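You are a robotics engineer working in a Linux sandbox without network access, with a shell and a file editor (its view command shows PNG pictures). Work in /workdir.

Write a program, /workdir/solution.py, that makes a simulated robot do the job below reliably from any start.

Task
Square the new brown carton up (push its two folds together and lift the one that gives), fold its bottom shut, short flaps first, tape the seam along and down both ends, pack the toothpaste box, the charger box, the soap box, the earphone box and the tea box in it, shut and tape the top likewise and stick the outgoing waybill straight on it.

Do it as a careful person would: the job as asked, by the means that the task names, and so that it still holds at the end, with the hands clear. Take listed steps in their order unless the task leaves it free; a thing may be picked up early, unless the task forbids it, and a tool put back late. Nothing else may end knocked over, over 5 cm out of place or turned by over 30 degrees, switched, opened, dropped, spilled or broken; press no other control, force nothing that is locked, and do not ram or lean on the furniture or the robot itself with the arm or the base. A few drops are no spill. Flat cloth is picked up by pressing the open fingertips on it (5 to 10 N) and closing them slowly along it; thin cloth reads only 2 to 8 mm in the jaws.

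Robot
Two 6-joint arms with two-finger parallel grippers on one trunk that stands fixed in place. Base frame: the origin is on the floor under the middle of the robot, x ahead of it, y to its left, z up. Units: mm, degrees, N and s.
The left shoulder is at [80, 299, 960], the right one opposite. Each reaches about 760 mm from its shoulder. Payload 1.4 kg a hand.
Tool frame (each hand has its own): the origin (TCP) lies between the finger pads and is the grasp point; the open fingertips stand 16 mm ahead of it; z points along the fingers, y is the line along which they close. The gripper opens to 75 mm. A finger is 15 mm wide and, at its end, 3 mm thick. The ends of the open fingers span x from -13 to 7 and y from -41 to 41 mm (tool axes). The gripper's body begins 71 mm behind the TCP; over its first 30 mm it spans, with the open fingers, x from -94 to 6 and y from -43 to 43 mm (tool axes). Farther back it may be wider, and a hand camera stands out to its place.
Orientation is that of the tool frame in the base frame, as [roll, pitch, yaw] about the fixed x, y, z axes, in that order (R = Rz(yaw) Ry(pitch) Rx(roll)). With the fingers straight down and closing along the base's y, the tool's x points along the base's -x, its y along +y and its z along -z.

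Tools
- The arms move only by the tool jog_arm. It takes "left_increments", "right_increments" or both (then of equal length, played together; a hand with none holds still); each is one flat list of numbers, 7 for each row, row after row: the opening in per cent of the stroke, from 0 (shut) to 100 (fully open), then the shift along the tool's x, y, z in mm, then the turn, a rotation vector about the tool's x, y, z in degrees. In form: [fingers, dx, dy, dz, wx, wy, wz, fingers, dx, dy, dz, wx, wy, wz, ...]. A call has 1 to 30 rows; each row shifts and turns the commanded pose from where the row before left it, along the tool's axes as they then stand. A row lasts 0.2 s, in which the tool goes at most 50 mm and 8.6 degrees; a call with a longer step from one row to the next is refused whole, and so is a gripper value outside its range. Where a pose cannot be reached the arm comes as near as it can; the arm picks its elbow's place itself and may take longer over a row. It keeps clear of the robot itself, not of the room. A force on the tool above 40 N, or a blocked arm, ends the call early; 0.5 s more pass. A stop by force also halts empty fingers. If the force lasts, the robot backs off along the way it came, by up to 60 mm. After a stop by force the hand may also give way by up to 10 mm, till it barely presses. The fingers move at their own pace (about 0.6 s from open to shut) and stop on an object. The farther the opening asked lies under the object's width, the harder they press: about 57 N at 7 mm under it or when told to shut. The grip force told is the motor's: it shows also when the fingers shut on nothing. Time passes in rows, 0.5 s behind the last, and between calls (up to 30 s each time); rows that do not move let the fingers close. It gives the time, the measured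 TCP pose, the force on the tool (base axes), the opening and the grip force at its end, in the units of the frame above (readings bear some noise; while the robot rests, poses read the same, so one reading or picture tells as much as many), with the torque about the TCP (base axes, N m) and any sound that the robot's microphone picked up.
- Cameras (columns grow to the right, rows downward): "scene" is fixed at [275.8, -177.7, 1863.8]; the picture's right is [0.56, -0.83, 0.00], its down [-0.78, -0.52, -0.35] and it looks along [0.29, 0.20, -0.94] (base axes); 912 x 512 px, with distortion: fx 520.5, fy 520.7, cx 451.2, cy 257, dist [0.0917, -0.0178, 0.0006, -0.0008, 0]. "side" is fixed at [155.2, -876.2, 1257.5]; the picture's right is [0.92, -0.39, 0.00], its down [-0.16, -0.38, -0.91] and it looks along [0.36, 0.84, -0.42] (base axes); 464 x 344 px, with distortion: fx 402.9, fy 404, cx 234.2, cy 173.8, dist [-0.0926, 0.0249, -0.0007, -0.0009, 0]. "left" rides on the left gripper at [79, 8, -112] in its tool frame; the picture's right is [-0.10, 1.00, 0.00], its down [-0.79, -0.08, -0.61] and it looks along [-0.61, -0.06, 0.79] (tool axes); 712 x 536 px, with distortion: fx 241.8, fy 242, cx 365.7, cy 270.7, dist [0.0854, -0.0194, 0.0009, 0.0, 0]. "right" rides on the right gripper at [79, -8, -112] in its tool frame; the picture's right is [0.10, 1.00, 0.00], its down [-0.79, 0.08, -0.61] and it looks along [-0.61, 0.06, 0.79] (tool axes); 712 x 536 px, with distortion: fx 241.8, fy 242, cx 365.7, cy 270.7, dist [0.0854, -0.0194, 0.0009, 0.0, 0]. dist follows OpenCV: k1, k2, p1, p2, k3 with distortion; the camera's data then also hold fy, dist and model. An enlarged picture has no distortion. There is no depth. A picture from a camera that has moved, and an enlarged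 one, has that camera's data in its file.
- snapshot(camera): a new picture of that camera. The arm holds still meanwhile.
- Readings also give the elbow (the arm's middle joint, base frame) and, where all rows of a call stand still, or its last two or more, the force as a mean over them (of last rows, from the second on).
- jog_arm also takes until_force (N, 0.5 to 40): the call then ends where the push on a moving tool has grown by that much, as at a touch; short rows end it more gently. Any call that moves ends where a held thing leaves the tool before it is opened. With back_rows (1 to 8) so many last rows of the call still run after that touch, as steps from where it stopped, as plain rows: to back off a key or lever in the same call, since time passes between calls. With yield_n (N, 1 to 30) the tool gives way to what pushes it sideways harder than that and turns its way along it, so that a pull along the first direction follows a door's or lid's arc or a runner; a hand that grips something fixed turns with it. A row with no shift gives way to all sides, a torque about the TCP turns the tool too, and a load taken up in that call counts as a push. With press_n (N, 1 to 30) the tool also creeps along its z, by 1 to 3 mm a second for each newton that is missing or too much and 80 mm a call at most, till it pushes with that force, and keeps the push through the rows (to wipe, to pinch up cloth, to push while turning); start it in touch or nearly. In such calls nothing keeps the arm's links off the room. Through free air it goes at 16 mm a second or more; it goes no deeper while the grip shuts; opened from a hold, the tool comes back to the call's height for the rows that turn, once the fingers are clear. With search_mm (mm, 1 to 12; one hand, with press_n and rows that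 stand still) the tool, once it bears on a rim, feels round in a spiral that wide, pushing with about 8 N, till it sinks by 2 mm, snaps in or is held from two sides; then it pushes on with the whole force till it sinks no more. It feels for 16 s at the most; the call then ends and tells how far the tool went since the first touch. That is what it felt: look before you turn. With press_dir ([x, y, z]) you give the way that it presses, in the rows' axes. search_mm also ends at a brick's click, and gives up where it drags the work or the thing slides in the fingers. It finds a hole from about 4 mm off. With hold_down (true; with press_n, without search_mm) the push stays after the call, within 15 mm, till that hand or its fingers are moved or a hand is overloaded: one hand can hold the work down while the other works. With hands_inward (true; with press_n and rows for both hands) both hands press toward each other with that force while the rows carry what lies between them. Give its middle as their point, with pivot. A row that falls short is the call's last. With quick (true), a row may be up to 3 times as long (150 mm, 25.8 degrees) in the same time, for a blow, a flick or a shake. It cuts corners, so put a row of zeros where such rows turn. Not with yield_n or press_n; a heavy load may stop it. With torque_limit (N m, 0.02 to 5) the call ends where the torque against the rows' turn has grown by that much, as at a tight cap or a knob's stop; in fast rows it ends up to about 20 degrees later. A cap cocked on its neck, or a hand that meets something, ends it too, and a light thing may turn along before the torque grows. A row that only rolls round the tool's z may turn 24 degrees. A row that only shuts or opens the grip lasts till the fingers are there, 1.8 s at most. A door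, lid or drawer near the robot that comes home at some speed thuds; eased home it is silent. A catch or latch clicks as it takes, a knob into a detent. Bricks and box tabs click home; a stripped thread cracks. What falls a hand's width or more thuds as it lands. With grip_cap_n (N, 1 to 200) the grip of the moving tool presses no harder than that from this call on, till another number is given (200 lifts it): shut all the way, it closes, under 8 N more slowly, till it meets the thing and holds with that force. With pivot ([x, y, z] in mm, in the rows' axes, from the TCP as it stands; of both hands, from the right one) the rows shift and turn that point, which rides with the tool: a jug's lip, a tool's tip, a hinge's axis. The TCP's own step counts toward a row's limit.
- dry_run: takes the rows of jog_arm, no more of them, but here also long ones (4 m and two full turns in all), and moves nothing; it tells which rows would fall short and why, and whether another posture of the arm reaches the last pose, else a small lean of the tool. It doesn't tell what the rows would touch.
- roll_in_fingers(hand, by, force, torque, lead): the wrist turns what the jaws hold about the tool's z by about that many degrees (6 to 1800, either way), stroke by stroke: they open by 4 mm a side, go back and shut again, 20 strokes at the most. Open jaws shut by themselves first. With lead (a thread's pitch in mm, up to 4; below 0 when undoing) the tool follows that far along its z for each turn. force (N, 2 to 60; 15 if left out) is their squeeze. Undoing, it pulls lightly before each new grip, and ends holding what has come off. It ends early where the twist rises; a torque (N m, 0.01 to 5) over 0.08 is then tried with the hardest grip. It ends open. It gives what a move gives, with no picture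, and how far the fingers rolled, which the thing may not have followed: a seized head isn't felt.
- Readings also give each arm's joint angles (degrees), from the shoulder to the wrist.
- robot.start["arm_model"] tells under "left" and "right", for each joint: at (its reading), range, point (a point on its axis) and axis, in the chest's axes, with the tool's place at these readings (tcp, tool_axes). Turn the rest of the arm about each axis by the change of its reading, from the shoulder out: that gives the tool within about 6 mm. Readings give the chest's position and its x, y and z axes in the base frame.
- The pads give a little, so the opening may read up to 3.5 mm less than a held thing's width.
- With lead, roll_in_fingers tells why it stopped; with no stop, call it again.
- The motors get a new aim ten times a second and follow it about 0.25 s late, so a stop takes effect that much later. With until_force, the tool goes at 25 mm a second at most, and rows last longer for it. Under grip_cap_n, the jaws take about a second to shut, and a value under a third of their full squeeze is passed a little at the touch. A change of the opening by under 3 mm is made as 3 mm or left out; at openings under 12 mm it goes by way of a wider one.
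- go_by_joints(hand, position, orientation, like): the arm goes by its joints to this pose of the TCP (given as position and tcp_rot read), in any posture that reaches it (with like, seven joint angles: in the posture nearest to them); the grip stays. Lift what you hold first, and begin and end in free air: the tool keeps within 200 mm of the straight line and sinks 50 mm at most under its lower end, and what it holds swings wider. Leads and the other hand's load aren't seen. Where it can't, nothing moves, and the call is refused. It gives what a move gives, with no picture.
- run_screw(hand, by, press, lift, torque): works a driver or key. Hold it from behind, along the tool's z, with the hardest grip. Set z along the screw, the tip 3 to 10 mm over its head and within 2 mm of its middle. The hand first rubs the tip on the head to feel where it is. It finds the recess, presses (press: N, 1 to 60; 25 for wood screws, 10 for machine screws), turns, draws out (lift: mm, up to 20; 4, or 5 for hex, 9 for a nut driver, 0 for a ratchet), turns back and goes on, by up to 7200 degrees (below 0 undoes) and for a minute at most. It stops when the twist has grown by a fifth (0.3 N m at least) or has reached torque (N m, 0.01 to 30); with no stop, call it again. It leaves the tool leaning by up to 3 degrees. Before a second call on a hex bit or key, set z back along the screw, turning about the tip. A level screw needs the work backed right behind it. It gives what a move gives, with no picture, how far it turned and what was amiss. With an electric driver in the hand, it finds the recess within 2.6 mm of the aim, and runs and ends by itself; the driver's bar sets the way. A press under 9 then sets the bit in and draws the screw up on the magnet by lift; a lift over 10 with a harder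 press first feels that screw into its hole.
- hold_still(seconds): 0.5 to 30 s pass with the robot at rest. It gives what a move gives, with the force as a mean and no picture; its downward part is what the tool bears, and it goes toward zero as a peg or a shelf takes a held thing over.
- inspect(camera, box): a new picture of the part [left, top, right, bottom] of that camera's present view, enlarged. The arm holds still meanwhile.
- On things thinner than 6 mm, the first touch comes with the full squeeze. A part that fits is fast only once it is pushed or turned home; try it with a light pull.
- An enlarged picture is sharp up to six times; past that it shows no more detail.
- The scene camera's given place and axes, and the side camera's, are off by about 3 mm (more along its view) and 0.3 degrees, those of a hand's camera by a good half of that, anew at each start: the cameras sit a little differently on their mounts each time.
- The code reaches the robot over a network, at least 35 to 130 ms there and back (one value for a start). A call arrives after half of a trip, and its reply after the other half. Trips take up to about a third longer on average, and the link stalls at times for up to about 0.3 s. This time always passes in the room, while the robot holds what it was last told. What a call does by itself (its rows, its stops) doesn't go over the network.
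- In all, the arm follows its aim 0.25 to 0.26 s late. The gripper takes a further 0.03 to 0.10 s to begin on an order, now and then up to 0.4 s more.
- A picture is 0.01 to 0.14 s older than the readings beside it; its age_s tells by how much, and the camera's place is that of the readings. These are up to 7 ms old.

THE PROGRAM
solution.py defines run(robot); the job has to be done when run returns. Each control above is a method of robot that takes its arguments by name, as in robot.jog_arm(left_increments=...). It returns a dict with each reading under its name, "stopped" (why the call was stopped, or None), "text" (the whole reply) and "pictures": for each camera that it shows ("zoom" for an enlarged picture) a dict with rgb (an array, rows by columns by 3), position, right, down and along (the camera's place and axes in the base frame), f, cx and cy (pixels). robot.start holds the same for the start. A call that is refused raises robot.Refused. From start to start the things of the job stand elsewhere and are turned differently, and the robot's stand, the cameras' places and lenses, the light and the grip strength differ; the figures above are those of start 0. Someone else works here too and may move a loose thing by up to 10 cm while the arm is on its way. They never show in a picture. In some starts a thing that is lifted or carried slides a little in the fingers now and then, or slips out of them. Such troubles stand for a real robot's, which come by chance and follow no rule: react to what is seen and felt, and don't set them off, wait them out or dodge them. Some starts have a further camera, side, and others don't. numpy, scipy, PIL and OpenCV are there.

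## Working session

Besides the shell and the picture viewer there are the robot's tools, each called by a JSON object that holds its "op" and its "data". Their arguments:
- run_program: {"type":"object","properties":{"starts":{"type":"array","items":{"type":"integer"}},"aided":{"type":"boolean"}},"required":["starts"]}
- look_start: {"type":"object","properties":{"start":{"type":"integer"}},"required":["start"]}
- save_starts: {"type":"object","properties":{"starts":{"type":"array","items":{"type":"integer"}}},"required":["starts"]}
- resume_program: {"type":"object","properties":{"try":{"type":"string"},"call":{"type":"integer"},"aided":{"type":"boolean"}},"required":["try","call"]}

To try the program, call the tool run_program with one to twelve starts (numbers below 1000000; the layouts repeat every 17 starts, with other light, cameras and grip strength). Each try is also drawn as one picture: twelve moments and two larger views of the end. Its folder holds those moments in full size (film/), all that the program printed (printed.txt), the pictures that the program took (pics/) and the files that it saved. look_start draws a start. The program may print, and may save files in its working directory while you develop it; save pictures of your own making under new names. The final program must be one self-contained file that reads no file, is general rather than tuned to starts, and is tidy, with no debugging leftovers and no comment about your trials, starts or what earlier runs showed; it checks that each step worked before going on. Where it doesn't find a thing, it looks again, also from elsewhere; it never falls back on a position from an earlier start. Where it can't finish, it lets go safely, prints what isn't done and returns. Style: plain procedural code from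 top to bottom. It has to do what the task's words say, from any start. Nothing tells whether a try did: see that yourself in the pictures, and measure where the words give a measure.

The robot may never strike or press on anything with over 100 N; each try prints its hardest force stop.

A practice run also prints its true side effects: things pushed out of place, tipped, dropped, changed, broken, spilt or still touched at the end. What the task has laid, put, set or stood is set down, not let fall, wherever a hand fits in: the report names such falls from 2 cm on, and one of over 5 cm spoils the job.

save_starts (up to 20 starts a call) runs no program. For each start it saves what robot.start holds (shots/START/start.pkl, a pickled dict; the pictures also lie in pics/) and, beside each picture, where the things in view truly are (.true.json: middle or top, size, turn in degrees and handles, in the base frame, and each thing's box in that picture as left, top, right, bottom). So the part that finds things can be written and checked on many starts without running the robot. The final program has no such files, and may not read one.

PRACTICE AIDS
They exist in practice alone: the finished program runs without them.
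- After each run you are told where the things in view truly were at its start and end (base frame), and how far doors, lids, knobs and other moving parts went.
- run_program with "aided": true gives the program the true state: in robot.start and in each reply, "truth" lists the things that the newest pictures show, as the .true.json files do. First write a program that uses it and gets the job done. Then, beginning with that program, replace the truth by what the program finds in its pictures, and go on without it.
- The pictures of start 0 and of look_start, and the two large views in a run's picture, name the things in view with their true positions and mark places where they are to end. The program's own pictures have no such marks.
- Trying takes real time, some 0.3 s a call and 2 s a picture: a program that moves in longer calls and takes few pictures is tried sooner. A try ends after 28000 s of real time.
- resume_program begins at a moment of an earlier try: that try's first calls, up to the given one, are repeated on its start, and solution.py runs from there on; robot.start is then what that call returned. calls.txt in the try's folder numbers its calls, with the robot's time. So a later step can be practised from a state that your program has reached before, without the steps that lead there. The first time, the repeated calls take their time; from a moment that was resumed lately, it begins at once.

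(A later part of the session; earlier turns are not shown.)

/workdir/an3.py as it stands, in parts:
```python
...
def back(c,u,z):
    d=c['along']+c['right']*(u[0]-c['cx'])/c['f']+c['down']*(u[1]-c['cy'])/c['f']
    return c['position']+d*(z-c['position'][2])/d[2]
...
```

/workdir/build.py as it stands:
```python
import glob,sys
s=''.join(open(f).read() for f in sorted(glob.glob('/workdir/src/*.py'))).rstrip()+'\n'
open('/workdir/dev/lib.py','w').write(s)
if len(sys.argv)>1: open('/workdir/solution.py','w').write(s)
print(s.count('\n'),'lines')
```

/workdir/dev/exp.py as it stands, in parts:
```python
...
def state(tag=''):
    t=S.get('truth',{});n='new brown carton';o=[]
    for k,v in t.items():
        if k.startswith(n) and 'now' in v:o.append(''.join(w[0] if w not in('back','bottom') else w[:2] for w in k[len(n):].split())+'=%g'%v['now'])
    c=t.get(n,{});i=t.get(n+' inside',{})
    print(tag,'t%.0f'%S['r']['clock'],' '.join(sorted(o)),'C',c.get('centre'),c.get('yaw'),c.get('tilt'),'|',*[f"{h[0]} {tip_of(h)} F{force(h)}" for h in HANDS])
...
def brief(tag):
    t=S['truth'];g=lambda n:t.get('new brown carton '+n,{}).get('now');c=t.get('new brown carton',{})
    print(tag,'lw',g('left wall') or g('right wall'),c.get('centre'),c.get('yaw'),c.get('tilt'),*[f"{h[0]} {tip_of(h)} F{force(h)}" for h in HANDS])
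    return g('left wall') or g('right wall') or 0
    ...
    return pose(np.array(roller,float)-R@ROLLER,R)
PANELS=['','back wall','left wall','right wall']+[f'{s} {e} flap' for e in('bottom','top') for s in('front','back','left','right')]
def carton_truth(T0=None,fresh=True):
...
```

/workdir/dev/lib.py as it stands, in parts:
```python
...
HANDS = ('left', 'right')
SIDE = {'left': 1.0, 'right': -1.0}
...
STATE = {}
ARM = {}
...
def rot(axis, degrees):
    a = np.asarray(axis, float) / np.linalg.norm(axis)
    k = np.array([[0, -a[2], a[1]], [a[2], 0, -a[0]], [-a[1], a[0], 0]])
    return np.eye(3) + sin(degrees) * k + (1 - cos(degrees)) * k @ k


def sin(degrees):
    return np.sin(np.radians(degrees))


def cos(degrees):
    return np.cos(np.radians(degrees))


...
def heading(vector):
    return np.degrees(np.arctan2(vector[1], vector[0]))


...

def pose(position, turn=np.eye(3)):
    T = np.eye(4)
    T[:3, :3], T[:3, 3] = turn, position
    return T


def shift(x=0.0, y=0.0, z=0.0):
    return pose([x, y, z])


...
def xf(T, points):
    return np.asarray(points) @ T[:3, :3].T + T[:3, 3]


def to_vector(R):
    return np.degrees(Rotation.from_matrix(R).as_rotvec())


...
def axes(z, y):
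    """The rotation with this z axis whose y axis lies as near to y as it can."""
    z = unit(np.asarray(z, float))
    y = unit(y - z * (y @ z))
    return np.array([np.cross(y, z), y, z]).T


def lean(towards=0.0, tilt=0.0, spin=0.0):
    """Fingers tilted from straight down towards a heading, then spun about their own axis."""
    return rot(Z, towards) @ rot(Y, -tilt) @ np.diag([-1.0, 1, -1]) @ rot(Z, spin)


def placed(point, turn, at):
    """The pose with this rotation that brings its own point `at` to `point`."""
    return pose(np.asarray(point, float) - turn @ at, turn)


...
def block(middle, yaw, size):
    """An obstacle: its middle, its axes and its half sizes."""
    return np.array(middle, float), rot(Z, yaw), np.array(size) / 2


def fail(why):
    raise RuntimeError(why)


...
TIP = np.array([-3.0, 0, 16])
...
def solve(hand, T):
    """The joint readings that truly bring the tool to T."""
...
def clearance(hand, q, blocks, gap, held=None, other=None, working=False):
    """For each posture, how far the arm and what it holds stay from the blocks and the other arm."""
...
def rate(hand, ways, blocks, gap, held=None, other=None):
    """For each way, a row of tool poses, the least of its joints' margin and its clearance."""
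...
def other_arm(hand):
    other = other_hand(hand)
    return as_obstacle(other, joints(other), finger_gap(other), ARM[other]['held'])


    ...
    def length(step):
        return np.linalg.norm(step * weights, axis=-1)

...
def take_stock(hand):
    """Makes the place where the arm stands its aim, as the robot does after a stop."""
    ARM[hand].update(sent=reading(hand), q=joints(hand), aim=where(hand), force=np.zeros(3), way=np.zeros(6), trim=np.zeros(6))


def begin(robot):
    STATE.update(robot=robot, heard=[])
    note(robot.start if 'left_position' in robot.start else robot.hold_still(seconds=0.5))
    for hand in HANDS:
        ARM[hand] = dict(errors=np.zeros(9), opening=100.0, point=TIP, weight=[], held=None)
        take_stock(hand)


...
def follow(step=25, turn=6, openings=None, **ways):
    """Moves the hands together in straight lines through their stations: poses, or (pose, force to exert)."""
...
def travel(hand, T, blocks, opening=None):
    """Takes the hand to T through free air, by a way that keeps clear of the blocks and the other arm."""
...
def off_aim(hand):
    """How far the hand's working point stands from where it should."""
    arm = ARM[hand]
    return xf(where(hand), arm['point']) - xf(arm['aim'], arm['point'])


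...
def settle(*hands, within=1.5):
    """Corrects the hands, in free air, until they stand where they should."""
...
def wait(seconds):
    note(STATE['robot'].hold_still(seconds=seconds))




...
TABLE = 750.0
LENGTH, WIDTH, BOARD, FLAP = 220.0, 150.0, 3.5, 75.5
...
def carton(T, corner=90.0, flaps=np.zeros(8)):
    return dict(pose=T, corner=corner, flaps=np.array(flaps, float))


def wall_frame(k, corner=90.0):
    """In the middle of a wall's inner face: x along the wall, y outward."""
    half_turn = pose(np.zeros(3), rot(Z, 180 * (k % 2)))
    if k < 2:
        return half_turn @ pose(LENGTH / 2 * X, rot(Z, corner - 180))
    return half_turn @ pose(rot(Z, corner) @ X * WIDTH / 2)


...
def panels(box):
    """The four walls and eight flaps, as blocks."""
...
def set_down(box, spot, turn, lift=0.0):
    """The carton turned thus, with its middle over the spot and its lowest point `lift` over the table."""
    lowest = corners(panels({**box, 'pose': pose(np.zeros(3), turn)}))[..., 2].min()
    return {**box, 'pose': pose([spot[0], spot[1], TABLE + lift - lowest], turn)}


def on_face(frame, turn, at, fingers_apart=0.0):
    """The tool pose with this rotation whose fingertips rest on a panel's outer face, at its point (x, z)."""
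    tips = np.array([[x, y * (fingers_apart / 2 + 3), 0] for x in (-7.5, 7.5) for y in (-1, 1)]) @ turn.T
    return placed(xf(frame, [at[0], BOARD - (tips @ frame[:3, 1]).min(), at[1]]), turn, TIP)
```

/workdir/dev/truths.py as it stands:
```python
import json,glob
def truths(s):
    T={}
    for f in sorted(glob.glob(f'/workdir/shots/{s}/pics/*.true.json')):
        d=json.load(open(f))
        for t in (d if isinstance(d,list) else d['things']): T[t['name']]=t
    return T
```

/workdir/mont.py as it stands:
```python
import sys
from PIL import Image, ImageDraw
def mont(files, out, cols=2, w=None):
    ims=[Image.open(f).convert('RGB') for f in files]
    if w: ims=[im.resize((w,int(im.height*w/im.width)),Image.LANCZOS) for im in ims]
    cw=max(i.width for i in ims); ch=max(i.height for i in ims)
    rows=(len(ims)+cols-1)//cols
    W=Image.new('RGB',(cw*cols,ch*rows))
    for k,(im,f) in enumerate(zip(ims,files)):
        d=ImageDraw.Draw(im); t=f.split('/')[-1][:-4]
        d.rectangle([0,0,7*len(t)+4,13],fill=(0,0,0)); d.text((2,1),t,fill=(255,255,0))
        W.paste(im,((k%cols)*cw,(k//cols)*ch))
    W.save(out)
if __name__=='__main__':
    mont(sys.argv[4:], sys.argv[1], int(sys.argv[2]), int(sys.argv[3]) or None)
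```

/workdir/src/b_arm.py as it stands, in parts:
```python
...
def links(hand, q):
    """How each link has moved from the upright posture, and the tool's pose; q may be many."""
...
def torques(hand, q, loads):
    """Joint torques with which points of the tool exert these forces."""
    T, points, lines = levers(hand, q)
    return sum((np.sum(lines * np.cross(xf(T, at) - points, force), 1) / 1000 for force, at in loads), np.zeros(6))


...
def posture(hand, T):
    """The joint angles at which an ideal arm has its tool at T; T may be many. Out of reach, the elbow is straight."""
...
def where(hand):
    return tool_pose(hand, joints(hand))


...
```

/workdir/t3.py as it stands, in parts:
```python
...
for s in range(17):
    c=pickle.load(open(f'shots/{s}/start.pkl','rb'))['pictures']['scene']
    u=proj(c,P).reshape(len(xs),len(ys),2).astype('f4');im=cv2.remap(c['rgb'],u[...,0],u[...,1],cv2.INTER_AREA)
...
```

```bash
cd /workdir
cat > src/e_open.py <<'E'


# ---------------------------------------------------------------- handling the carton

ROBOT = [block([0, 0, 860], 0, [256, 880, 64]), block([-50, 0, 1300], 0, [70, 70, 900]),
         block([60, 300, 940], 0, [100, 100, 120]), block([60, -300, 940], 0, [100, 100, 120])]
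ROOM = ROBOT + [block([700, 0, TABLE - 50], 0, [1100, 3000, 100]), block([500, 730, 1000], 0, [1500, 300, 1000]),
                block([170, 530, 1021], 0, [170, 90, 40])]
SEAM = 112.0


def surroundings(*but):
    """Everything that an arm has to keep clear of, but for the things named."""
    blocks = ROOM + [block(thing['middle'], thing['yaw'], thing['size']) for name, thing in THINGS.items() if name not in but]
    return blocks if 'carton' in but else blocks + panels(STATE['carton'])


def choose(what, options, scores):
    best = int(np.argmax(scores))
    print(what, round(scores[best]), options[best])
    if scores[best] < -2:
        fail(f'no room to {what}')
    return options[best]


def park(hand, opening=None):
    travel(hand, pose([200, 300 * SIDE[hand], 1010], lean()), surroundings(), opening)


def bring(poses, opening):
    """Takes both hands to their poses, first the one whose place is the freer."""
    first, second = sorted(poses, key=lambda hand: -clearance(hand, solve(hand, poses[hand]), [], 40, None, other_arm(hand))[0])
    if clearance(first, solve(first, poses[first]), [], 40, None, other_arm(first))[0] < 15:
        park(second)
    for hand in (first, second):
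        travel(hand, poses[hand], surroundings(), opening[hand] if isinstance(opening, dict) else opening)
    settle(*poses)


def seam_heading(box):
    return heading(box['pose'][:3, 0])


def square_up():
    """Pushes the folds together, lifts the right one and bends the walls well past square, since they spring back."""
    box = STATE['carton']
    yaw, corner = seam_heading(box) - 90, box['corner']
    F = pose(box['pose'][:3, 3] * [1, 1, 0] + TABLE * Z, rot(Z, yaw)) @ shift(0, (LENGTH + WIDTH * cos(corner)) / 2)
    along = F[:3, 1]

    def left_at(pitch, slide, up):
        return F @ placed([0, -slide, up], rot(Y, -pitch) @ rot(X, -35) @ lean(), TIP)

    def right_at(pitch, slide, angle, up=0):
        place = [0, -slide - LENGTH - 3 - WIDTH * cos(angle), 138 * sin(angle) - 1 + up]
        return F @ placed(place, rot(Y, -pitch) @ rot(X, 24) @ lean(), TIP - 20 * Y)

    pitches = [0, 8, 16, 24, 32]
    free = surroundings('carton')
    low = choose('reach the left fold', pitches, rate('left', [[left_at(p, -12, 0), left_at(p, 60, 0)] for p in pitches], free, 0))
    high = choose('reach the right fold', pitches,
                  rate('right', [[right_at(p, -10, corner)] + [right_at(p, 60, a) for a in (90, 135)] for p in pitches], free, 40))
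    bring({'left': left_at(low, -12, 35), 'right': right_at(high, 10, corner, 35)}, {'left': 0, 'right': 53})
    follow(10, left=left_at(low, -12, -4), right=right_at(high, 10, corner, -4))
    stations = [(0, 3, 0, 0), (0, 22, 0, 0), (3, 22, 8, 0), (10, 22, 12, 0), (15, 18, 10, 0), (25, 12, 8, 5), (40, 8, 5, 25),
                (60, 6, 0, 45), (80, 4, 0, 60), (97, 3, 0, 60)]
    stations = [(max(angle, corner - 2), force, up, slide) for angle, force, up, slide in stations]
    for part in(stations[:2],stations[2:5],stations[5:8],stations[8:]):
      follow(10, left=[(left_at(low, slide, -4), -force * along) for _, force, _, slide in part],
           right=[(right_at(high, slide, angle, up), force * along - np.clip(angle - 55, 0, 42) / 6 * Z) for angle, force, up, slide in part])
      report('open')
    follow(20, left=[left_at(low, 40, 5), left_at(low, -20, 60)])
    STATE['carton'] = set_down({**box, 'corner': 125}, xf(F, [0, -130, 0]), box['pose'][:3, :3])
    park('left')
    follow(10, right=[(right_at(high, 60, angle), -3 * Z) for angle in (110, 120, 130, 138)])
    report('over')
    wait(10)
    follow(10, right=[right_at(high, 60, angle, 5) for angle in (125, 110, 95, 80)] + [right_at(high, 60, 80, 50)])
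    find_carton()


def carry(spot, seam, roll=0, corner=None):
    """Takes the carton between both hands by its short walls, and sets it down turned and rolled about its length."""
    box = STATE['carton']
    T, start = box['pose'], seam_heading(box)
    tilt = rot(Z, -start) @ T[:3, :3]
    corner = corner or box['corner']

    def at(t, lift):
        bent = {**box, 'corner': box['corner'] * (1 - t) + corner * t}
        return set_down(bent, T[:2, 3] * (1 - t) + np.array(spot) * t, rot(Z, start + (seam - start) * t) @ rot(X, roll * t) @ tilt, lift)

    lift = 25 if roll else 14
    way = [box] + [at(t, lift) for t in np.linspace(0, 1, 7 if roll else 3)] + [at(1, -3)]
    walls, grips = {}, {}
    options = [(slant, turn, flip) for slant in (20, 30, 40, 50) for turn in range(0, 360, 15) for flip in (1, -1)]

    def grip(slant, turn, flip):
        towards = rot(Y, turn) @ X
        return on_face(np.eye(4), axes(towards * sin(slant) - Y * cos(slant), flip * np.cross(Y, towards)), (0, 0), 55)

    for k, hand in enumerate(HANDS):
        walls[hand] = np.array([b['pose'] @ wall_frame(k, b['corner']) for b in way])
        ways = np.array([walls[hand] @ grip(*option) for option in options])
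        scores = np.minimum(rate(hand, ways, surroundings('carton'), 55), rate(hand, ways[:, :1], panels(box), 55))
        grips[hand] = grip(*choose('take the carton by its ends', options, scores))

    def off(k, gap):
        return {hand: walls[hand][k] @ shift(0, gap) @ grips[hand] for hand in HANDS}

    def pressed(ks, force):
        return {hand: [(walls[hand][k] @ grips[hand], -force * walls[hand][k][:3, 1]) for k in ks] for hand in HANDS}

    bring(off(0, 22), 73)
    follow(8, **pressed([0], 10))
    report('squeezed')
    follow(12, 4, **pressed(range(1, len(way) - 1), 10))
    report('carried')
    follow(6, **pressed([-1], 10))
    report('down')
    follow(8, **off(-1, 25))
    find_carton()
E
cat > src/d_see.py <<'E'


THINGS = {}
E
cat > dev/aid.py <<'E'
from lib import *
import lib, pickle, time
from PIL import Image
np.set_printoptions(precision=1,suppress=True,linewidth=170)
ERR16={'left':np.array([0.02,0.13,0.12,-0.37,-0.12,-0.43,-2.,0.09,-0.53]),'right':np.array([0.43,0.36,-0.42,0.25,0.94,-1.0,0.32,0.8,0.])}
TR={}
def truths(cams=('scene','side')):
    seen={}
    for c in cams:
        try: seen.update({t['name']:t for t in STATE['robot'].snapshot(camera=c)['truth']})
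        except STATE['robot'].Refused: pass
    TR.update(seen);return seen
def true_carton():
    """in the frame whose z points to the bottom end (or the top, once STATE['flipped']), x towards the left wall"""
    t=truths();n='new brown carton';get=lambda s:t.get((n+' '+s).strip())
    sides=['left','right','back','front']
    P=[get('left wall'),get('right wall'),get('back wall'),get('')]+[get(f'{s} {e} flap') for e in('bottom','top') for s in sides]
    old=STATE.get('true flaps',np.zeros(8));fl=np.array([p['now'] if p else o for p,o in zip(P[4:],old)]);STATE['true flaps']=fl
    th=P[0]['now'] if P[0] else P[1]['now'] if P[1] else 180-P[2]['now'] if P[2] else STATE.get('true corner',90.);STATE['true corner']=th
    # x to the left wall, z to the bottom: y points from the back wall to the front wall
    order=[0,1,3,2];P=[P[4*j+i] for j in range(3) for i in order];fl=fl[[0,1,3,2,4,5,7,6]]
    C=np.array([b[0] for b in panels(carton(np.eye(4),th,fl))]);k=[i for i,p in enumerate(P) if p]
    A=C[k];B=np.array([P[i]['centre'] for i in k])
    R=Rotation.align_vectors(B-B.mean(0),A-A.mean(0))[0].as_matrix();T=pose(B.mean(0)-R@A.mean(0),R)
    if STATE.get('flipped'):T=T@pose([0,0,0],rot(X,180));th=180-th;fl=fl[[5,4,7,6,1,0,3,2]]
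    return carton(T,th,fl)
def report(tag):
    b=true_carton();T=b['pose']
    print(tag,'th',round(b['corner'],1),'mid',T[:3,3],'az %.0f'%heading(T[:3,0]),'xz %.0f'%(100*T[2,0]),'Z',(T[:3,2]*100).round(),'fl',b['flaps'].round(),*[off_aim(h).round() for h in HANDS],*STATE['heard']);STATE['heard'].clear()
    return b
def true_things():
    t=truths()
    for k,v in t.items():
        if k.endswith(' box'):THINGS[k]=dict(middle=np.array(v['centre']),yaw=v['yaw'],size=np.array(v['size']))
def fake_find():
    b=report('seen');T=b['pose'];az=heading(T[:3,0]);R=rot(Z,-az)@T[:3,:3]
    a=np.degrees(np.arctan2(R[2,1],R[1,1]));STATE['carton']=set_down(b,T[:2,3],rot(Z,az)@rot(X,90*round(a/90)));return STATE['carton']
def hook():
    lib.report=report;lib.find_carton=fake_find
def start16(robot):
    begin(robot);hook()
    for h in HANDS:ARM[h]['errors']=ERR16[h];take_stock(h)
    true_things()
    THINGS.update(feeder=dict(middle=np.array([540,-405,787.]),yaw=0,size=np.array([130,130,76])),card=dict(middle=np.array([850,100,880.]),yaw=0,size=np.array([60,420,260])),
      gun=dict(middle=np.array([534,-256,778.]),yaw=10,size=np.array([320,130,56])))
def save(name='state'):
    pickle.dump((ARM,THINGS,{k:v for k,v in STATE.items() if k not in('robot','reply')}),open(name+'.pkl','wb'));print('saved',name,'at',STATE['reply']['clock'])
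def restore(robot,path):
    begin(robot);hook();a,t,s=pickle.load(open('/workdir/runs/'+path+'.pkl','rb'));ARM.update(a);THINGS.update(t);STATE.update(s)
def _proj(c,P):
    q=(np.atleast_2d(P)-c['position'])@np.array([c['right'],c['down'],c['along']]).T
    return q[:,:2]/q[:,2:]*c['f']+[c['cx'],c['cy']]
def shots(name,P,r=200,cams=('side',)):
    for cam in cams:
        c=STATE.setdefault('cams',{}).get(cam)
        if c is None:c=STATE['cams'][cam]=STATE['robot'].snapshot(camera=cam)['pictures'][cam]
        u=_proj(c,P)[0];k=r*c['f']/np.linalg.norm(np.array(P)-c['position']);H,W=c['rgb'].shape[:2]
        p=STATE['robot'].inspect(camera=cam,box=[int(v) for v in(max(0,u[0]-k),max(0,u[1]-k),min(W,u[0]+k),min(H,u[1]+k))])['pictures']['zoom']
        Image.fromarray(p['rgb']).save(f'{name}_{cam}.png')
E
python3 build.py; cat > solution.py <<'E'
import sys; sys.path.insert(0,'/workdir/dev')
from aid import *
def run(robot):
    start16(robot);fake_find();square_up();save('a')
    x=STATE['carton']['pose'][0,3]
    carry((x-40,0),90,90,90);save('b')
    carry((465,-20),SEAM,0,90);save('c')
E
python3 - <<'E'
import sys; sys.path.insert(0,'/workdir/dev')
from aid import *
from truths import truths as tt
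class R:
    Refused=KeyError
    def snapshot(s,camera): return dict(truth=list(tt(16).values()))
STATE['robot']=R();b=true_carton();print(b)
E
```

```text
628 lines
{'pose': array([[  0. ,  -0. ,  -1. , 499.7],
       [  1. ,   0. ,   0. ,  35. ],
       [  0. ,  -1. ,   0. , 756.2],
       [  0. ,   0. ,   0. ,   1. ]]), 'corner': 2.0, 'flaps': array([ 0., -0.,  0.,  0.,  0.,  0.,  0.,  0.])}
```

{"op": "run_program", "data": {"starts": [16], "aided": true}}

```text
start 16: the program crashed; ended at 42 s after 31 calls; force stops 0; side effects: none; picture: runs/039_start16/film.png
truly, at the start (base frame, mm): new brown carton middle [500.0, 110.0, 752.0], turned -90.0 degrees; toothpaste box middle [378.0, 442.0, 767.0], turned -103.0 degrees; new brown carton inside top [455.0, 110.0, 828.0], turned -90.0 degrees; charger box middle [420.0, 312.0, 767.0], turned 28.0 degrees; soap box middle [568.0, 400.0, 765.0], turned 120.0 degrees; earphone box middle [683.0, 219.0, 764.0], turned 124.0 degrees; tea box middle [666.0, 398.0, 770.0], turned -55.0 degrees; outgoing waybill middle [490.0, -405.0, 825.0], turned -90.0 degrees; new brown carton back bottom flap middle [411.0, -40.0, 761.0], turned to 0.0 degrees (shut 90.0, open 0.0); new brown carton left bottom flap middle [415.0, 145.0, 758.0], turned to 0.0 degrees (shut 90.0, open 0.0); new brown carton right bottom flap middle [415.0, -75.0, 754.0], turned to -0.0 degrees (shut 90.0, open 0.0); new brown carton front bottom flap middle [411.0, 110.0, 752.0], turned to 0.0 degrees (shut 90.0, open 0.0); new brown carton left wall middle [500.0, 145.0, 758.0], turned to 2.0 degrees (shut 90.0, open 0.0); new brown carton back wall middle [500.0, -40.0, 761.0], turned to 178.0 degrees (shut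 90.0, open 0.0); new brown carton right wall middle [500.0, -75.0, 754.0], turned to 2.0 degrees (shut 90.0, open 0.0); door lever middle [189.0, 572.0, 1021.0], turned to -0.0 degrees (shut 0.0, open 40.0)
truly, at the end (base frame, mm): new brown carton middle [402.0, 191.0, 776.0], turned -81.0 degrees; toothpaste box middle [378.0, 442.0, 767.0], turned -103.0 degrees; new brown carton inside top [359.0, 175.0, 853.0], turned -81.0 degrees; charger box middle [420.0, 312.0, 767.0], turned 28.0 degrees; soap box middle [568.0, 400.0, 765.0], turned 120.0 degrees; earphone box middle [683.0, 219.0, 764.0], turned 124.0 degrees; tea box middle [666.0, 398.0, 770.0], turned -55.0 degrees; outgoing waybill middle [490.0, -405.0, 825.0], turned -90.0 degrees; new brown carton right top flap middle [514.0, 22.0, 758.0], turned to 0.7 degrees (shut 90.0, open 0.0); new brown carton right wall middle [430.0, 9.0, 758.0], turned to 2.0 degrees (shut 90.0, open 0.0); new brown carton back top flap middle [513.0, 56.0, 768.0], turned to -0.3 degrees (shut 90.0, open 0.0); new brown carton back wall middle [425.0, 43.0, 768.0], turned to 178.0 degrees (shut 90.0, open 0.0); new brown carton right bottom flap middle [346.0, -4.0, 758.0], turned to 1.0 degrees (shut 90.0, open 0.0); blue tape gun middle [534.0, -256.0, 779.0], turned 10.0 degrees; new brown carton back bottom flap middle [337.0, 29.0, 769.0], turned to -0.7 degrees (shut 90.0, open 0.0); new brown carton left bottom flap middle [313.0, 212.0, 787.0], turned to 0.2 degrees (shut 90.0, open 0.0)
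truly, parts that move: new brown carton back bottom flap turns from 90 (shut) to 0 (open) degrees: 0 at the start, -0.7 to 0 on the way, -0.7 at the end; new brown carton left bottom flap turns from 90 (shut) to 0 (open) degrees: 0 at the start, 0 to 0.2 on the way, 0.2 at the end; new brown carton right bottom flap turns from 90 (shut) to 0 (open) degrees: -0 at the start, -0 to 1 on the way, 1 at the end; new brown carton front bottom flap turns from 90 (shut) to 0 (open) degrees: 0 at the start, 0 to 0 on the way, 0 at the end; new brown carton left wall turns from 90 (shut) to 0 (open) degrees: 2 at the start, 2 to 2.1 on the way, 2 at the end; new brown carton back wall turns from 90 (shut) to 0 (open) degrees: 178 at the start, 177.9 to 178 on the way, 178 at the end; new brown carton right wall turns from 90 (shut) to 0 (open) degrees: 2 at the start, 2 to 2.1 on the way, 2 at the end; door lever turns from 0 (shut) to 40 (open) degrees: -0 at the start, -0 to -0 on the way, -0 at the end
seen th 2.0 mid [499.7  35.  756.2] az 90 xz 0 Z [-100.    0.    0.] fl [ 0. -0.  0.  0.  0.  0.  0.  0.] [0. 0. 0.] [0. 0. 0.]
reach the left fold 30 0
reach the right fold 8 16
open th 2.0 mid [502.1  29.9 756.4] az 91 xz 0 Z [-100.   -2.    0.] fl [ 0. -0.  0.  0.  0.  0.  0.  0.] [ -1. -14.   9.] [6. 9. 7.]
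open th 2.0 mid [503.4  29.9 779. ] az 92 xz -13 Z [-100.   -3.    0.] fl [ 0. -0.  0.  0.  0. -0.  0.  0.] [ -0. -14.   8.] [9. 5. 5.]
open th 2.1 mid [502.4  29.2 815. ] az 91 xz -32 Z [-100.   -2.    0.] fl [ 0. -0.  0.  0.  0. -0.  0.  0.] [ 4. 23.  5.] [  8. -15.   0.]
open th 2.1 mid [497.9  27.3 810. ] az 90 xz -29 Z [-100.    0.    0.] fl [ 0. -0.  0.  0.  0. -0.  0.  0.] [ 4. 38.  5.] [ -0. -93. -36.]
cut short: ['left hand out of reach, approached as far as the arm can: row 11 (row 11: joint 4 at its end (1 is at the shoulder); short by 6.0 mm and 0.0 degrees)']
over th 2.0 mid [413.6 116.8 772.3] az 99 xz 12 Z [-99. -15.   0.] fl [ 0.  1.  0. -1.  0.  1.  0. -0.] [-0. -0. -0.] [ -6.  -9. -16.]
seen th 2.0 mid [413.5 116.8 772.2] az 99 xz 12 Z [-99. -15.   0.] fl [ 0.  1.  0. -1.  0.  1.  0. -0.] [-1. -1. -1.] [-1. -0. -5.]
saved a at 41.8
take the carton by its ends 26 (30, 90, 1)
take the carton by its ends -48 (50, 75, 1)
Traceback (most recent call last):
  File "solution.py", line 6, in run
    carry((x-40,0),90,90,90);save('b')
    ~~~~~^^^^^^^^^^^^^^^^^^^
  File "/workdir/dev/lib.py", line 612, in carry
    grips[hand] = grip(*choose('take the carton by its ends', options, scores))
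                        ~~~~~~^^^^^^^^^^^^^^^^^^^^^^^^^^^^^^^^^^^^^^^^^^^^^^^^
  File "/workdir/dev/lib.py", line 528, in choose
    fail(f'no room to {what}')
    ~~~~^^^^^^^^^^^^^^^^^^^^^^
  File "/workdir/dev/lib.py", line 104, in fail
    raise RuntimeError(why)
RuntimeError: no room to take the carton by its ends
```

```bash
cd /workdir; cat > solution.py <<'E'
import sys; sys.path.insert(0,'/workdir/dev')
from aid import *
def run(robot):
    start16(robot)
    def trial(lroll,lpitch,rroll,rpitch,op,forces,pic=None):
        box=STATE['carton']=true_carton();yaw,corner=seam_heading(box)-90,box['corner']
        F = pose(box['pose'][:3, 3] * [1, 1, 0] + TABLE * Z, rot(Z, yaw)) @ shift(0, (LENGTH + WIDTH * cos(corner)) / 2);along=F[:3,1]
        L=lambda s,up:F@placed([0,-s,up],rot(Y,-lpitch)@rot(X,-lroll)@lean(),TIP)
        R=lambda s,up:F@placed([0,-s-370,up],rot(Y,-rpitch)@rot(X,rroll)@lean(),TIP-op*0.375*Y)
        follow(30,openings={'left':0,'right':op},left=L(-12,35),right=R(12,35));settle('left','right')
        follow(10,left=L(-12,-4),right=R(12,-4));follow(10,left=(L(0,-4),-3*along),right=(R(0,-4),3*along))
        for f in forces:
            o=[]
            for up in(-4,6,16):
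                follow(10,left=(L(5,-4),-f*along),right=(R(-5,up),f*along));b=true_carton()
                o+=['th %.1f xz %.0f'%(b['corner'],100*b['pose'][2,0]),(xf(where('left'),TIP)[2]-750).round(1),(xf(where('right'),TIP)[2]-750).round(1)]
            print(lroll,lpitch,rroll,rpitch,op,'F',f,*o,STATE['reply']['left_contact_force'][1],STATE['reply']['right_contact_force'][1])
            if pic:
                shots(pic+'l',xf(F,[0,0,5]),30,('side',));shots(pic+'r',xf(F,[0,-370,20]),40,('side',));pic=None
            follow(10,left=(L(2,-4),-5*along),right=(R(-2,-6),5*along))
            if b['corner']>4:break
        follow(10,left=[L(-12,-4),L(-12,30)],right=[R(12,-4),R(12,30)]);print('rest',true_carton()['corner'])
    trial(35,0,24,16,53,(15,30),'a')
    trial(35,15,0,15,0,(10,15,22,30),'b')
    trial(35,15,0,15,0,(5,10,15,22))
E
```

```text
(no output)
```

{"op": "run_program", "data": {"starts": [16], "aided": true}}

```text
start 16: the program ran to its end; ended at 94 s after 139 calls; force stops 0; side effects: none; picture: runs/040_start16/film.png
truly, at the start (base frame, mm): new brown carton middle [500.0, 110.0, 752.0], turned -90.0 degrees; toothpaste box middle [378.0, 442.0, 767.0], turned -103.0 degrees; new brown carton inside top [455.0, 110.0, 828.0], turned -90.0 degrees; charger box middle [420.0, 312.0, 767.0], turned 28.0 degrees; soap box middle [568.0, 400.0, 765.0], turned 120.0 degrees; earphone box middle [683.0, 219.0, 764.0], turned 124.0 degrees; tea box middle [666.0, 398.0, 770.0], turned -55.0 degrees; outgoing waybill middle [490.0, -405.0, 825.0], turned -90.0 degrees; new brown carton back bottom flap middle [411.0, -40.0, 761.0], turned to 0.0 degrees (shut 90.0, open 0.0); new brown carton left bottom flap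 middle [415.0, 145.0, 758.0], turned to 0.0 degrees (shut 90.0, open 0.0); new brown carton right bottom flap middle [415.0, -75.0, 754.0], turned to -0.0 degrees (shut 90.0, open 0.0); new brown carton front bottom flap middle [411.0, 110.0, 752.0], turned to 0.0 degrees (shut 90.0, open 0.0); new brown carton left wall middle [500.0, 145.0, 758.0], turned to 2.0 degrees (shut 90.0, open 0.0); new brown carton back wall middle [500.0, -40.0, 761.0], turned to 178.0 degrees (shut 90.0, open 0.0); new brown carton right wall middle [500.0, -75.0, 754.0], turned to 2.0 degrees (shut 90.0, open 0.0); door lever middle [189.0, 572.0, 1021.0], turned to -0.0 degrees (shut 0.0, open 40.0)
truly, at the end (base frame, mm): new brown carton middle [525.0, 135.0, 752.0], turned -86.0 degrees; toothpaste box middle [378.0, 442.0, 767.0], turned -103.0 degrees; new brown carton inside top [481.0, 133.0, 828.0], turned -86.0 degrees; charger box middle [420.0, 312.0, 767.0], turned 28.0 degrees; soap box middle [568.0, 400.0, 765.0], turned 120.0 degrees; earphone box middle [695.0, 219.0, 764.0], turned 114.0 degrees; tea box middle [666.0, 398.0, 770.0], turned -55.0 degrees; outgoing waybill middle [490.0, -405.0, 825.0], turned -90.0 degrees; new brown carton right wall middle [538.0, -49.0, 754.0], turned to 2.0 degrees (shut 90.0, open 0.0); new brown carton left wall middle [523.0, 171.0, 758.0], turned to 2.0 degrees (shut 90.0, open 0.0); new brown carton right bottom flap middle [453.0, -55.0, 755.0], turned to 0.3 degrees (shut 90.0, open 0.0); new brown carton left bottom flap middle [438.0, 165.0, 758.0], turned to -0.1 degrees (shut 90.0, open 0.0); new brown carton back wall middle [535.0, -14.0, 761.0], turned to 178.0 degrees (shut 90.0, open 0.0); blue tape gun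 middle [534.0, -256.0, 779.0], turned 10.0 degrees; new brown carton right top flap middle [622.0, -44.0, 754.0], turned to 0.1 degrees (shut 90.0, open 0.0); new brown carton left top flap middle [608.0, 176.0, 758.0], turned to 0.0 degrees (shut 90.0, open 0.0)
truly, parts that move: new brown carton back bottom flap turns from 90 (shut) to 0 (open) degrees: 0 at the start, 0 to 0 on the way, 0 at the end; new brown carton left bottom flap turns from 90 (shut) to 0 (open) degrees: 0 at the start, -0.1 to 0 on the way, -0.1 at the end; new brown carton right bottom flap turns from 90 (shut) to 0 (open) degrees: -0 at the start, -0 to 0.4 on the way, 0.3 at the end; new brown carton front bottom flap turns from 90 (shut) to 0 (open) degrees: 0 at the start, 0 to 0.4 on the way, 0.4 at the end; new brown carton left wall turns from 90 (shut) to 0 (open) degrees: 2 at the start, 2 to 2.1 on the way, 2 at the end; new brown carton back wall turns from 90 (shut) to 0 (open) degrees: 178 at the start, 177.9 to 178 on the way, 178 at the end; new brown carton right wall turns from 90 (shut) to 0 (open) degrees: 2 at the start, 2 to 2.1 on the way, 2 at the end; door lever turns from 0 (shut) to 40 (open) degrees: -0 at the start, -0 to -0 on the way, -0 at the end
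35 0 24 16 53 F 15 th 2.0 xz 0 3.2 13.2 th 2.0 xz 1 3.0 14.3 th 2.0 xz -1 3.0 20.2 13.4 -15.1
35 0 24 16 53 F 30 th 2.0 xz 0 5.9 14.9 th 2.0 xz -0 5.6 16.0 th 2.0 xz -2 5.6 24.1 28.5 -26.9
rest 2.0
35 15 0 15 0 F 10 th 2.0 xz 0 2.2 1.9 th 2.0 xz -0 2.2 3.3 th 2.0 xz -2 2.2 11.1 10.5 -11.7
35 15 0 15 0 F 15 th 2.0 xz 0 3.1 1.9 th 2.0 xz -0 2.9 4.8 th 2.0 xz -2 2.9 11.6 15.9 -15.4
cut short: stopped in row 2 (right hand): the arm was blocked; the commanded pose is now the measured one
cut short: stopped in row 9 (right hand): the arm was blocked; the commanded pose is now the measured one
35 15 0 15 0 F 22 th 2.1 xz 1 3.7 2.0 th 2.0 xz 0 1.6 2.2 th 2.0 xz 0 2.8 13.2 0.2 -0.3
cut short: stopped in row 11 (right hand): the arm was blocked; the commanded pose is now the measured one
cut short: stopped in row 13 (right hand): the arm was blocked; the commanded pose is now the measured one
35 15 0 15 0 F 30 th 2.0 xz 0 2.3 9.0 th 2.0 xz 0 2.7 12.5 th 2.0 xz -0 65.9 93.2 0.5 2.2
rest 2.0
35 15 0 15 0 F 5 th 2.0 xz 0 1.8 2.1 th 2.0 xz 0 1.8 4.1 th 2.0 xz -3 1.8 16.2 7.3 -5.6
35 15 0 15 0 F 10 th 2.0 xz 1 2.2 1.9 th 2.0 xz -0 2.0 6.2 th 2.0 xz -5 2.0 21.4 12.2 -9.5
35 15 0 15 0 F 15 th 2.0 xz 0 2.7 4.0 th 2.0 xz -1 2.8 7.2 th 2.0 xz -4 2.8 21.5 15.7 -15.4
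cut short: stopped in row 7 (right hand): the arm was blocked (hand on something outside); the commanded pose is now the measured one
cut short: stopped in row 9 (right hand): the arm was blocked; the commanded pose is now the measured one
cut short: stopped in row 9 (right hand): the arm was blocked; the commanded pose is now the measured one
35 15 0 15 0 F 22 th 2.0 xz 0 1.4 1.7 th 2.0 xz 0 3.0 2.3 th 2.0 xz 0 2.7 12.8 0.2 -1.4
rest 2.0
```

```bash
cd /workdir; R=runs/040_start16; python3 mont.py view/m.png 2 560 $R/al_side.png $R/ar_side.png $R/bl_side.png $R/br_side.png; grep -n -B1 -A3 "def move" dev/base.py | head; sed -n 60,100p dev/base.py
```

```text
87-    return r
88:def move(v=40,w=8,grips=None,kw={},**ways):
89-    ways={h:([T] if isinstance(T,np.ndarray) else list(T)) for h,T in ways.items()}
90-    m=max(map(len,ways.values()));tr={h:[] for h in ways};C={h:S['cmd'][h] for h in ways}
91-    for k in range(m):
    if 'left_position' not in robot.start: note(robot.hold_still(seconds=0.5))
    S['cmd']={h:read(h) for h in HANDS};S['grip']={h:100. for h in HANDS}
def blend(A,B,t):
    return pose(A[:3,3]+(B[:3,3]-A[:3,3])*t,A[:3,:3]@vr(rv(A[:3,:3].T@B[:3,:3])*t))
def steps(A,B,v,w):
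    return max(np.linalg.norm(B[:3,3]-A[:3,3])/v,np.linalg.norm(rv(A[:3,:3].T@B[:3,:3]))/w)
def play(tracks,grips=None,**kw):
    """tracks: hand -> list of poses, one a row"""
    n=len(next(iter(tracks.values())));r=None
    for a in range(0,n,30):
        args={}
        for h,tr in tracks.items():
            rows=[];C=S['cmd'][h]
            for k,T in enumerate(tr[a:a+30]):
                D=inv(C)@T;C=T
                if grips and h in grips: S['grip'][h]=float(grips[h][a+k] if np.ndim(grips[h]) else grips[h])
                rows+=[S['grip'][h],*map(float,D[:3,3]),*map(float,rv(D[:3,:3]))]
            args[h+'_increments']=rows;S['cmd'][h]=C
        r=note(S['robot'].jog_arm(**args,**kw))
        if 'out of reach' in r['text']:
            print([l[l.find('('):] for l in r['text'].split('\n') if 'out of reach' in l])
            for h in tracks:S['cmd'][h]=read(h)
            break
        if r['stopped']:
            print('STOPPED',r['stopped'])
            for h in tracks:S['cmd'][h]=read(h)
            break
    return r
def move(v=40,w=8,grips=None,kw={},**ways):
    ways={h:([T] if isinstance(T,np.ndarray) else list(T)) for h,T in ways.items()}
    m=max(map(len,ways.values()));tr={h:[] for h in ways};C={h:S['cmd'][h] for h in ways}
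    for k in range(m):
        G={h:W[min(k,len(W)-1)] for h,W in ways.items()}
        n=max(1,int(np.ceil(max(steps(C[h],G[h],v,w) for h in ways)-1e-6)))
        for h in ways: tr[h]+=[blend(C[h],G[h],(i+1)/n) for i in range(n)]
        C=G
    return play(tr,grips,**kw)
def grip(h,pct,n=1,**kw): return play({h:[S['cmd'][h]]*n},{h:pct},**kw)
def by_joints(h,T,like=None):
    kw={} if like is None else {'like':[float(x) for x in np.insert(like,2,0)]}
    r=note(S['robot'].go_by_joints(hand=h,position=[float(x) for x in T[:3,3]],orientation=[float(x) for x in Rot.from_matrix(T[:3,:3]).as_euler('xyz',degrees=True)],**kw))
```

View /workdir/view/m.png

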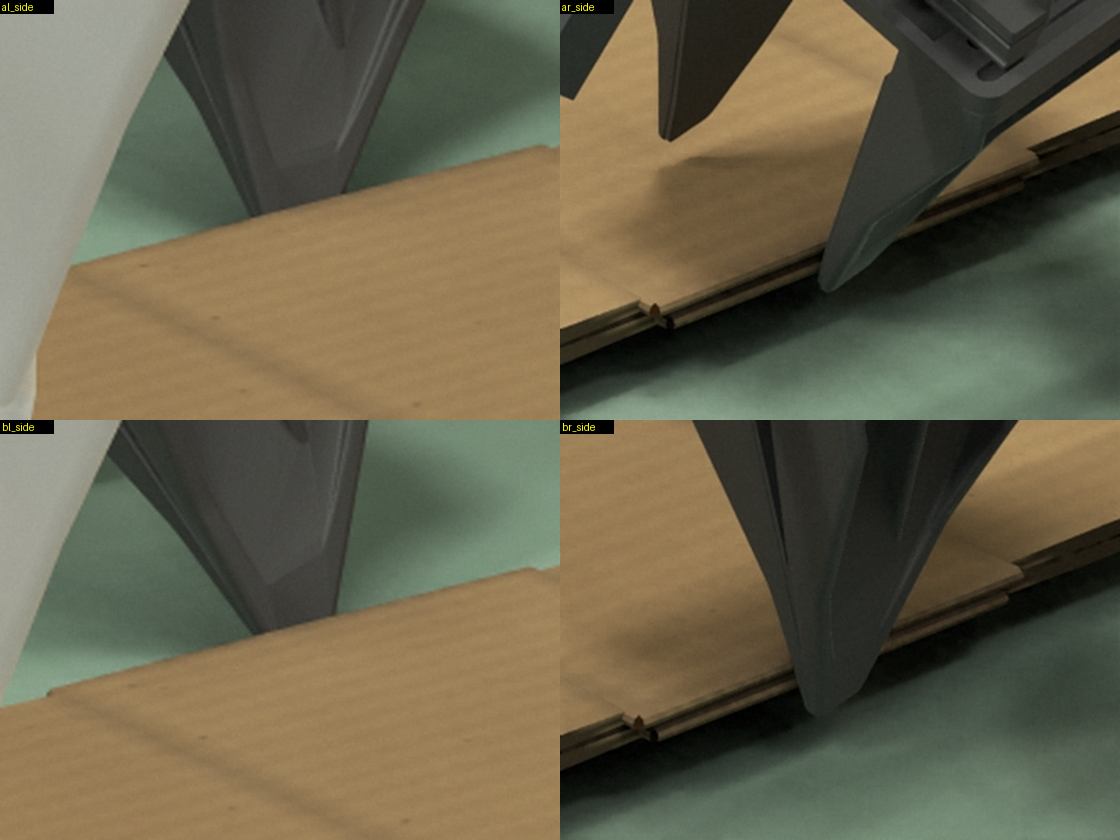

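```bash
cd /workdir; cat > t9.py <<'E'
import sys; sys.path.insert(0,'/workdir/dev')
from aid import *
for h,p,R,F in (('right',[500,-150,750],rot(Y,-16)@rot(X,24)@lean(),[0,30,0]),('right',[500,-150,750],rot(Y,-15)@lean(),[0,22,0]),('right',[500,-150,750],rot(Y,-15)@lean(),[0,15,0]),('left',[500,220,750],rot(X,-35)@lean(),[0,-30,0]),('right',[500,-150,750],rot(Y,-15)@rot(X,50)@lean(),[0,30,0])):
    T=placed(p,R,TIP);q=posture(h,T);d=torques(h,q,[(np.array(F,float),TIP)])/STIFFNESS;C=links(h,q+d)[1]
    print(F,q,d,C[:3,3]-T[:3,3],np.linalg.norm(C[:3,3]-T[:3,3]),np.linalg.norm(to_vector(C[:3,:3]@R.T)))
E
python3 t9.py
```

```text
[0, 30, 0] [ 9.9 46.7 93.6 19.8 69.1 10.2] [  9.5  -0.8  -1.4  -7.1 -27.7   6.4] [-37.  136.9  65.5] 156.18935199521093 32.18232853283667
[0, 22, 0] [19.1 49.2 84.  32.6 94.9 18.5] [  6.9  -1.1  -2.  -10.7 -21.8   5.2] [ -0.1 134.4  39.2] 139.99701639728633 27.593067952780206
[0, 15, 0] [19.1 49.2 84.  32.6 94.9 18.5] [  4.7  -0.7  -1.3  -7.3 -14.9   3.5] [ 4.4 92.8 22.8] 95.63571692569266 18.79686600800038
[0, -30, 0] [-2.9 63.1 65.5 53.4 55.1 -3.6] [  9.5   0.2   0.4   2.  -25.9   5.8] [ -28.9 -122.9   57.3] 138.60745545573974 26.76090555538389
[0, 30, 0] [ 1.3 55.5 89.1 18.9 40.4  2. ] [  9.5  -0.1  -0.2  -0.8 -19.9   4.5] [-45.8  96.6  52.3] 119.04448354658301 23.8356756172889
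```

```bash
cd /workdir; cat > solution.py <<'E'
import sys; sys.path.insert(0,'/workdir/dev')
from aid import *
def run(robot):
    start16(robot);first=[1]
    def trial(lroll,lpitch,rroll,rpitch,z,forces,down=5):
        box=STATE['carton']=true_carton();yaw,corner=seam_heading(box)-90,box['corner']
        F = pose(box['pose'][:3, 3] * [1, 1, 0] + TABLE * Z, rot(Z, yaw)) @ shift(0, (LENGTH + WIDTH * cos(corner)) / 2);along=F[:3,1]
        L=lambda s,up:F@placed([0,-s,up],rot(Y,-lpitch)@rot(X,-lroll)@lean(),TIP)
        R=lambda s,up:F@placed([0,-s-370,up],rot(Y,-rpitch)@rot(X,rroll)@lean(),TIP)
        if first:follow(30,openings={'left':0,'right':0},left=L(-12,35),right=R(12,35));first.clear()
        follow(10,left=L(-10,8),right=R(8,z));settle('left','right',within=0.8)
        follow(10,left=L(-6,-2),right=R(5,z));follow(10,left=(L(-2,0),-3*along-down*Z),right=(R(2,z),3*along))
        zz=lambda:'(%.1f %.1f)'%tuple(xf(where(h),TIP)[2]-750 for h in HANDS)
        o=[zz()];o0=xf(where('right'),TIP)[2]-750
        for f in forces:
            for up in(o0,o0+14):
                follow(10,left=(L(0,0),-f*along-down*Z),right=(R(0,up),f*along))
                if up>o0:b=true_carton();o+=['F%d th %.1f xz %.0f'%(f,b['corner'],100*b['pose'][2,0]),zz()]
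            if b['corner']>4:break
        print(lroll,lpitch,rroll,rpitch,z,*o)
        follow(10,left=(L(0,0),-3*along),right=(R(0,z-4),3*along))
        follow(10,left=L(-10,4),right=R(10,z))
    for z in(4,6,8,10):trial(30,0,35,0,z,(12,18,24))
    for lr,lp in((20,0),(35,15),(45,0)):trial(lr,lp,5,8,3,(12,18))
    report('end')
E
```

```text
(no output)
```

{"op": "run_program", "data": {"starts": [16], "aided": true}}

```text
start 16: the program crashed; ended at 38 s after 49 calls; force stops 0; side effects: send carton back is still touched; send gun is still touched; picture: runs/041_start16/film.png
truly, at the start (base frame, mm): new brown carton middle [500.0, 110.0, 752.0], turned -90.0 degrees; toothpaste box middle [378.0, 442.0, 767.0], turned -103.0 degrees; new brown carton inside top [455.0, 110.0, 828.0], turned -90.0 degrees; charger box middle [420.0, 312.0, 767.0], turned 28.0 degrees; soap box middle [568.0, 400.0, 765.0], turned 120.0 degrees; earphone box middle [683.0, 219.0, 764.0], turned 124.0 degrees; tea box middle [666.0, 398.0, 770.0], turned -55.0 degrees; outgoing waybill middle [490.0, -405.0, 825.0], turned -90.0 degrees; new brown carton back bottom flap middle [411.0, -40.0, 761.0], turned to 0.0 degrees (shut 90.0, open 0.0); new brown carton left bottom flap middle [415.0, 145.0, 758.0], turned to 0.0 degrees (shut 90.0, open 0.0); new brown carton right bottom flap middle [415.0, -75.0, 754.0], turned to -0.0 degrees (shut 90.0, open 0.0); new brown carton front bottom flap middle [411.0, 110.0, 752.0], turned to 0.0 degrees (shut 90.0, open 0.0); new brown carton left wall middle [500.0, 145.0, 758.0], turned to 2.0 degrees (shut 90.0, open 0.0); new brown carton back wall middle [500.0, -40.0, 761.0], turned to 178.0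 degrees (shut 90.0, open 0.0); new brown carton right wall middle [500.0, -75.0, 754.0], turned to 2.0 degrees (shut 90.0, open 0.0); door lever middle [189.0, 572.0, 1021.0], turned to -0.0 degrees (shut 0.0, open 40.0)
truly, at the end (base frame, mm): new brown carton middle [473.0, -33.0, 756.0], turned -69.0 degrees; toothpaste box middle [378.0, 442.0, 767.0], turned -103.0 degrees; new brown carton inside top [432.0, -52.0, 832.0], turned -69.0 degrees; charger box middle [420.0, 312.0, 767.0], turned 28.0 degrees; soap box middle [568.0, 400.0, 765.0], turned 120.0 degrees; earphone box middle [683.0, 219.0, 764.0], turned 124.0 degrees; tea box middle [666.0, 398.0, 770.0], turned -55.0 degrees; outgoing waybill middle [490.0, -436.0, 825.0], turned -116.0 degrees; new brown carton right wall middle [541.0, -205.0, 752.0], turned to 2.0 degrees (shut 90.0, open 0.0); new brown carton right bottom flap middle [461.0, -236.0, 752.0], turned to 0.2 degrees (shut 90.0, open 0.0); new brown carton back wall middle [528.0, -173.0, 759.0], turned to 178.0 degrees (shut 90.0, open 0.0); new brown carton back bottom flap middle [445.0, -205.0, 759.0], turned to -0.0 degrees (shut 90.0, open 0.0); new brown carton left wall middle [460.0, 0.0, 763.0], turned to 2.0 degrees (shut 90.0, open 0.0); new brown carton left top flap middle [539.0, 31.0, 763.0], turned to 0.0 degrees (shut 90.0, open 0.0); new brown carton back top flap middle [610.0, -140.0, 759.0], turned to 0.0 degrees (shut 90.0, open 0.0); blue tape gun middle [586.0, -371.0, 779.0], turned -20.0 degrees
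truly, parts that move: new brown carton back bottom flap turns from 90 (shut) to 0 (open) degrees: 0 at the start, 0 to 0 on the way, -0 at the end; new brown carton left bottom flap turns from 90 (shut) to 0 (open) degrees: 0 at the start, 0 to 0.1 on the way, 0.1 at the end; new brown carton right bottom flap turns from 90 (shut) to 0 (open) degrees: -0 at the start, -0 to 0.2 on the way, 0.2 at the end; new brown carton front bottom flap turns from 90 (shut) to 0 (open) degrees: 0 at the start, 0 to 0.1 on the way, 0.1 at the end; new brown carton left wall turns from 90 (shut) to 0 (open) degrees: 2 at the start, 2 to 2 on the way, 2 at the end; new brown carton back wall turns from 90 (shut) to 0 (open) degrees: 178 at the start, 178 to 178 on the way, 178 at the end; new brown carton right wall turns from 90 (shut) to 0 (open) degrees: 2 at the start, 2 to 2 on the way, 2 at the end; door lever turns from 0 (shut) to 40 (open) degrees: -0 at the start, -0 to -0 on the way, -0 at the end
30 0 35 0 4 (-0.2 16.0) F12 th 2.0 xz 3 (8.3 15.4) F18 th 2.0 xz 5 (14.0 16.3) F24 th 2.0 xz 7 (26.1 31.1)
30 0 35 0 6 (-1.3 6.3) F12 th 2.0 xz 4 (10.4 8.4) F18 th 2.0 xz 4 (26.7 10.1) F24 th 2.0 xz 4 (42.1 10.9)
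Traceback (most recent call last):
  File "solution.py", line 23, in run
    for z in(4,6,8,10):trial(30,0,35,0,z,(12,18,24))
                       ~~~~~^^^^^^^^^^^^^^^^^^^^^^^^
  File "solution.py", line 11, in trial
    follow(10,left=L(-10,8),right=R(8,z));settle('left','right',within=0.8)
    ~~~~~~^^^^^^^^^^^^^^^^^^^^^^^^^^^^^^^
  File "/workdir/dev/lib.py", line 385, in follow
    fail(f'the {hand} arm cannot reach {T[:3, 3].round()}')
    ~~~~^^^^^^^^^^^^^^^^^^^^^^^^^^^^^^^^^^^^^^^^^^^^^^^^^^^
  File "/workdir/dev/lib.py", line 104, in fail
    raise RuntimeError(why)
RuntimeError: the right arm cannot reach [ 571. -292.  771.]
```

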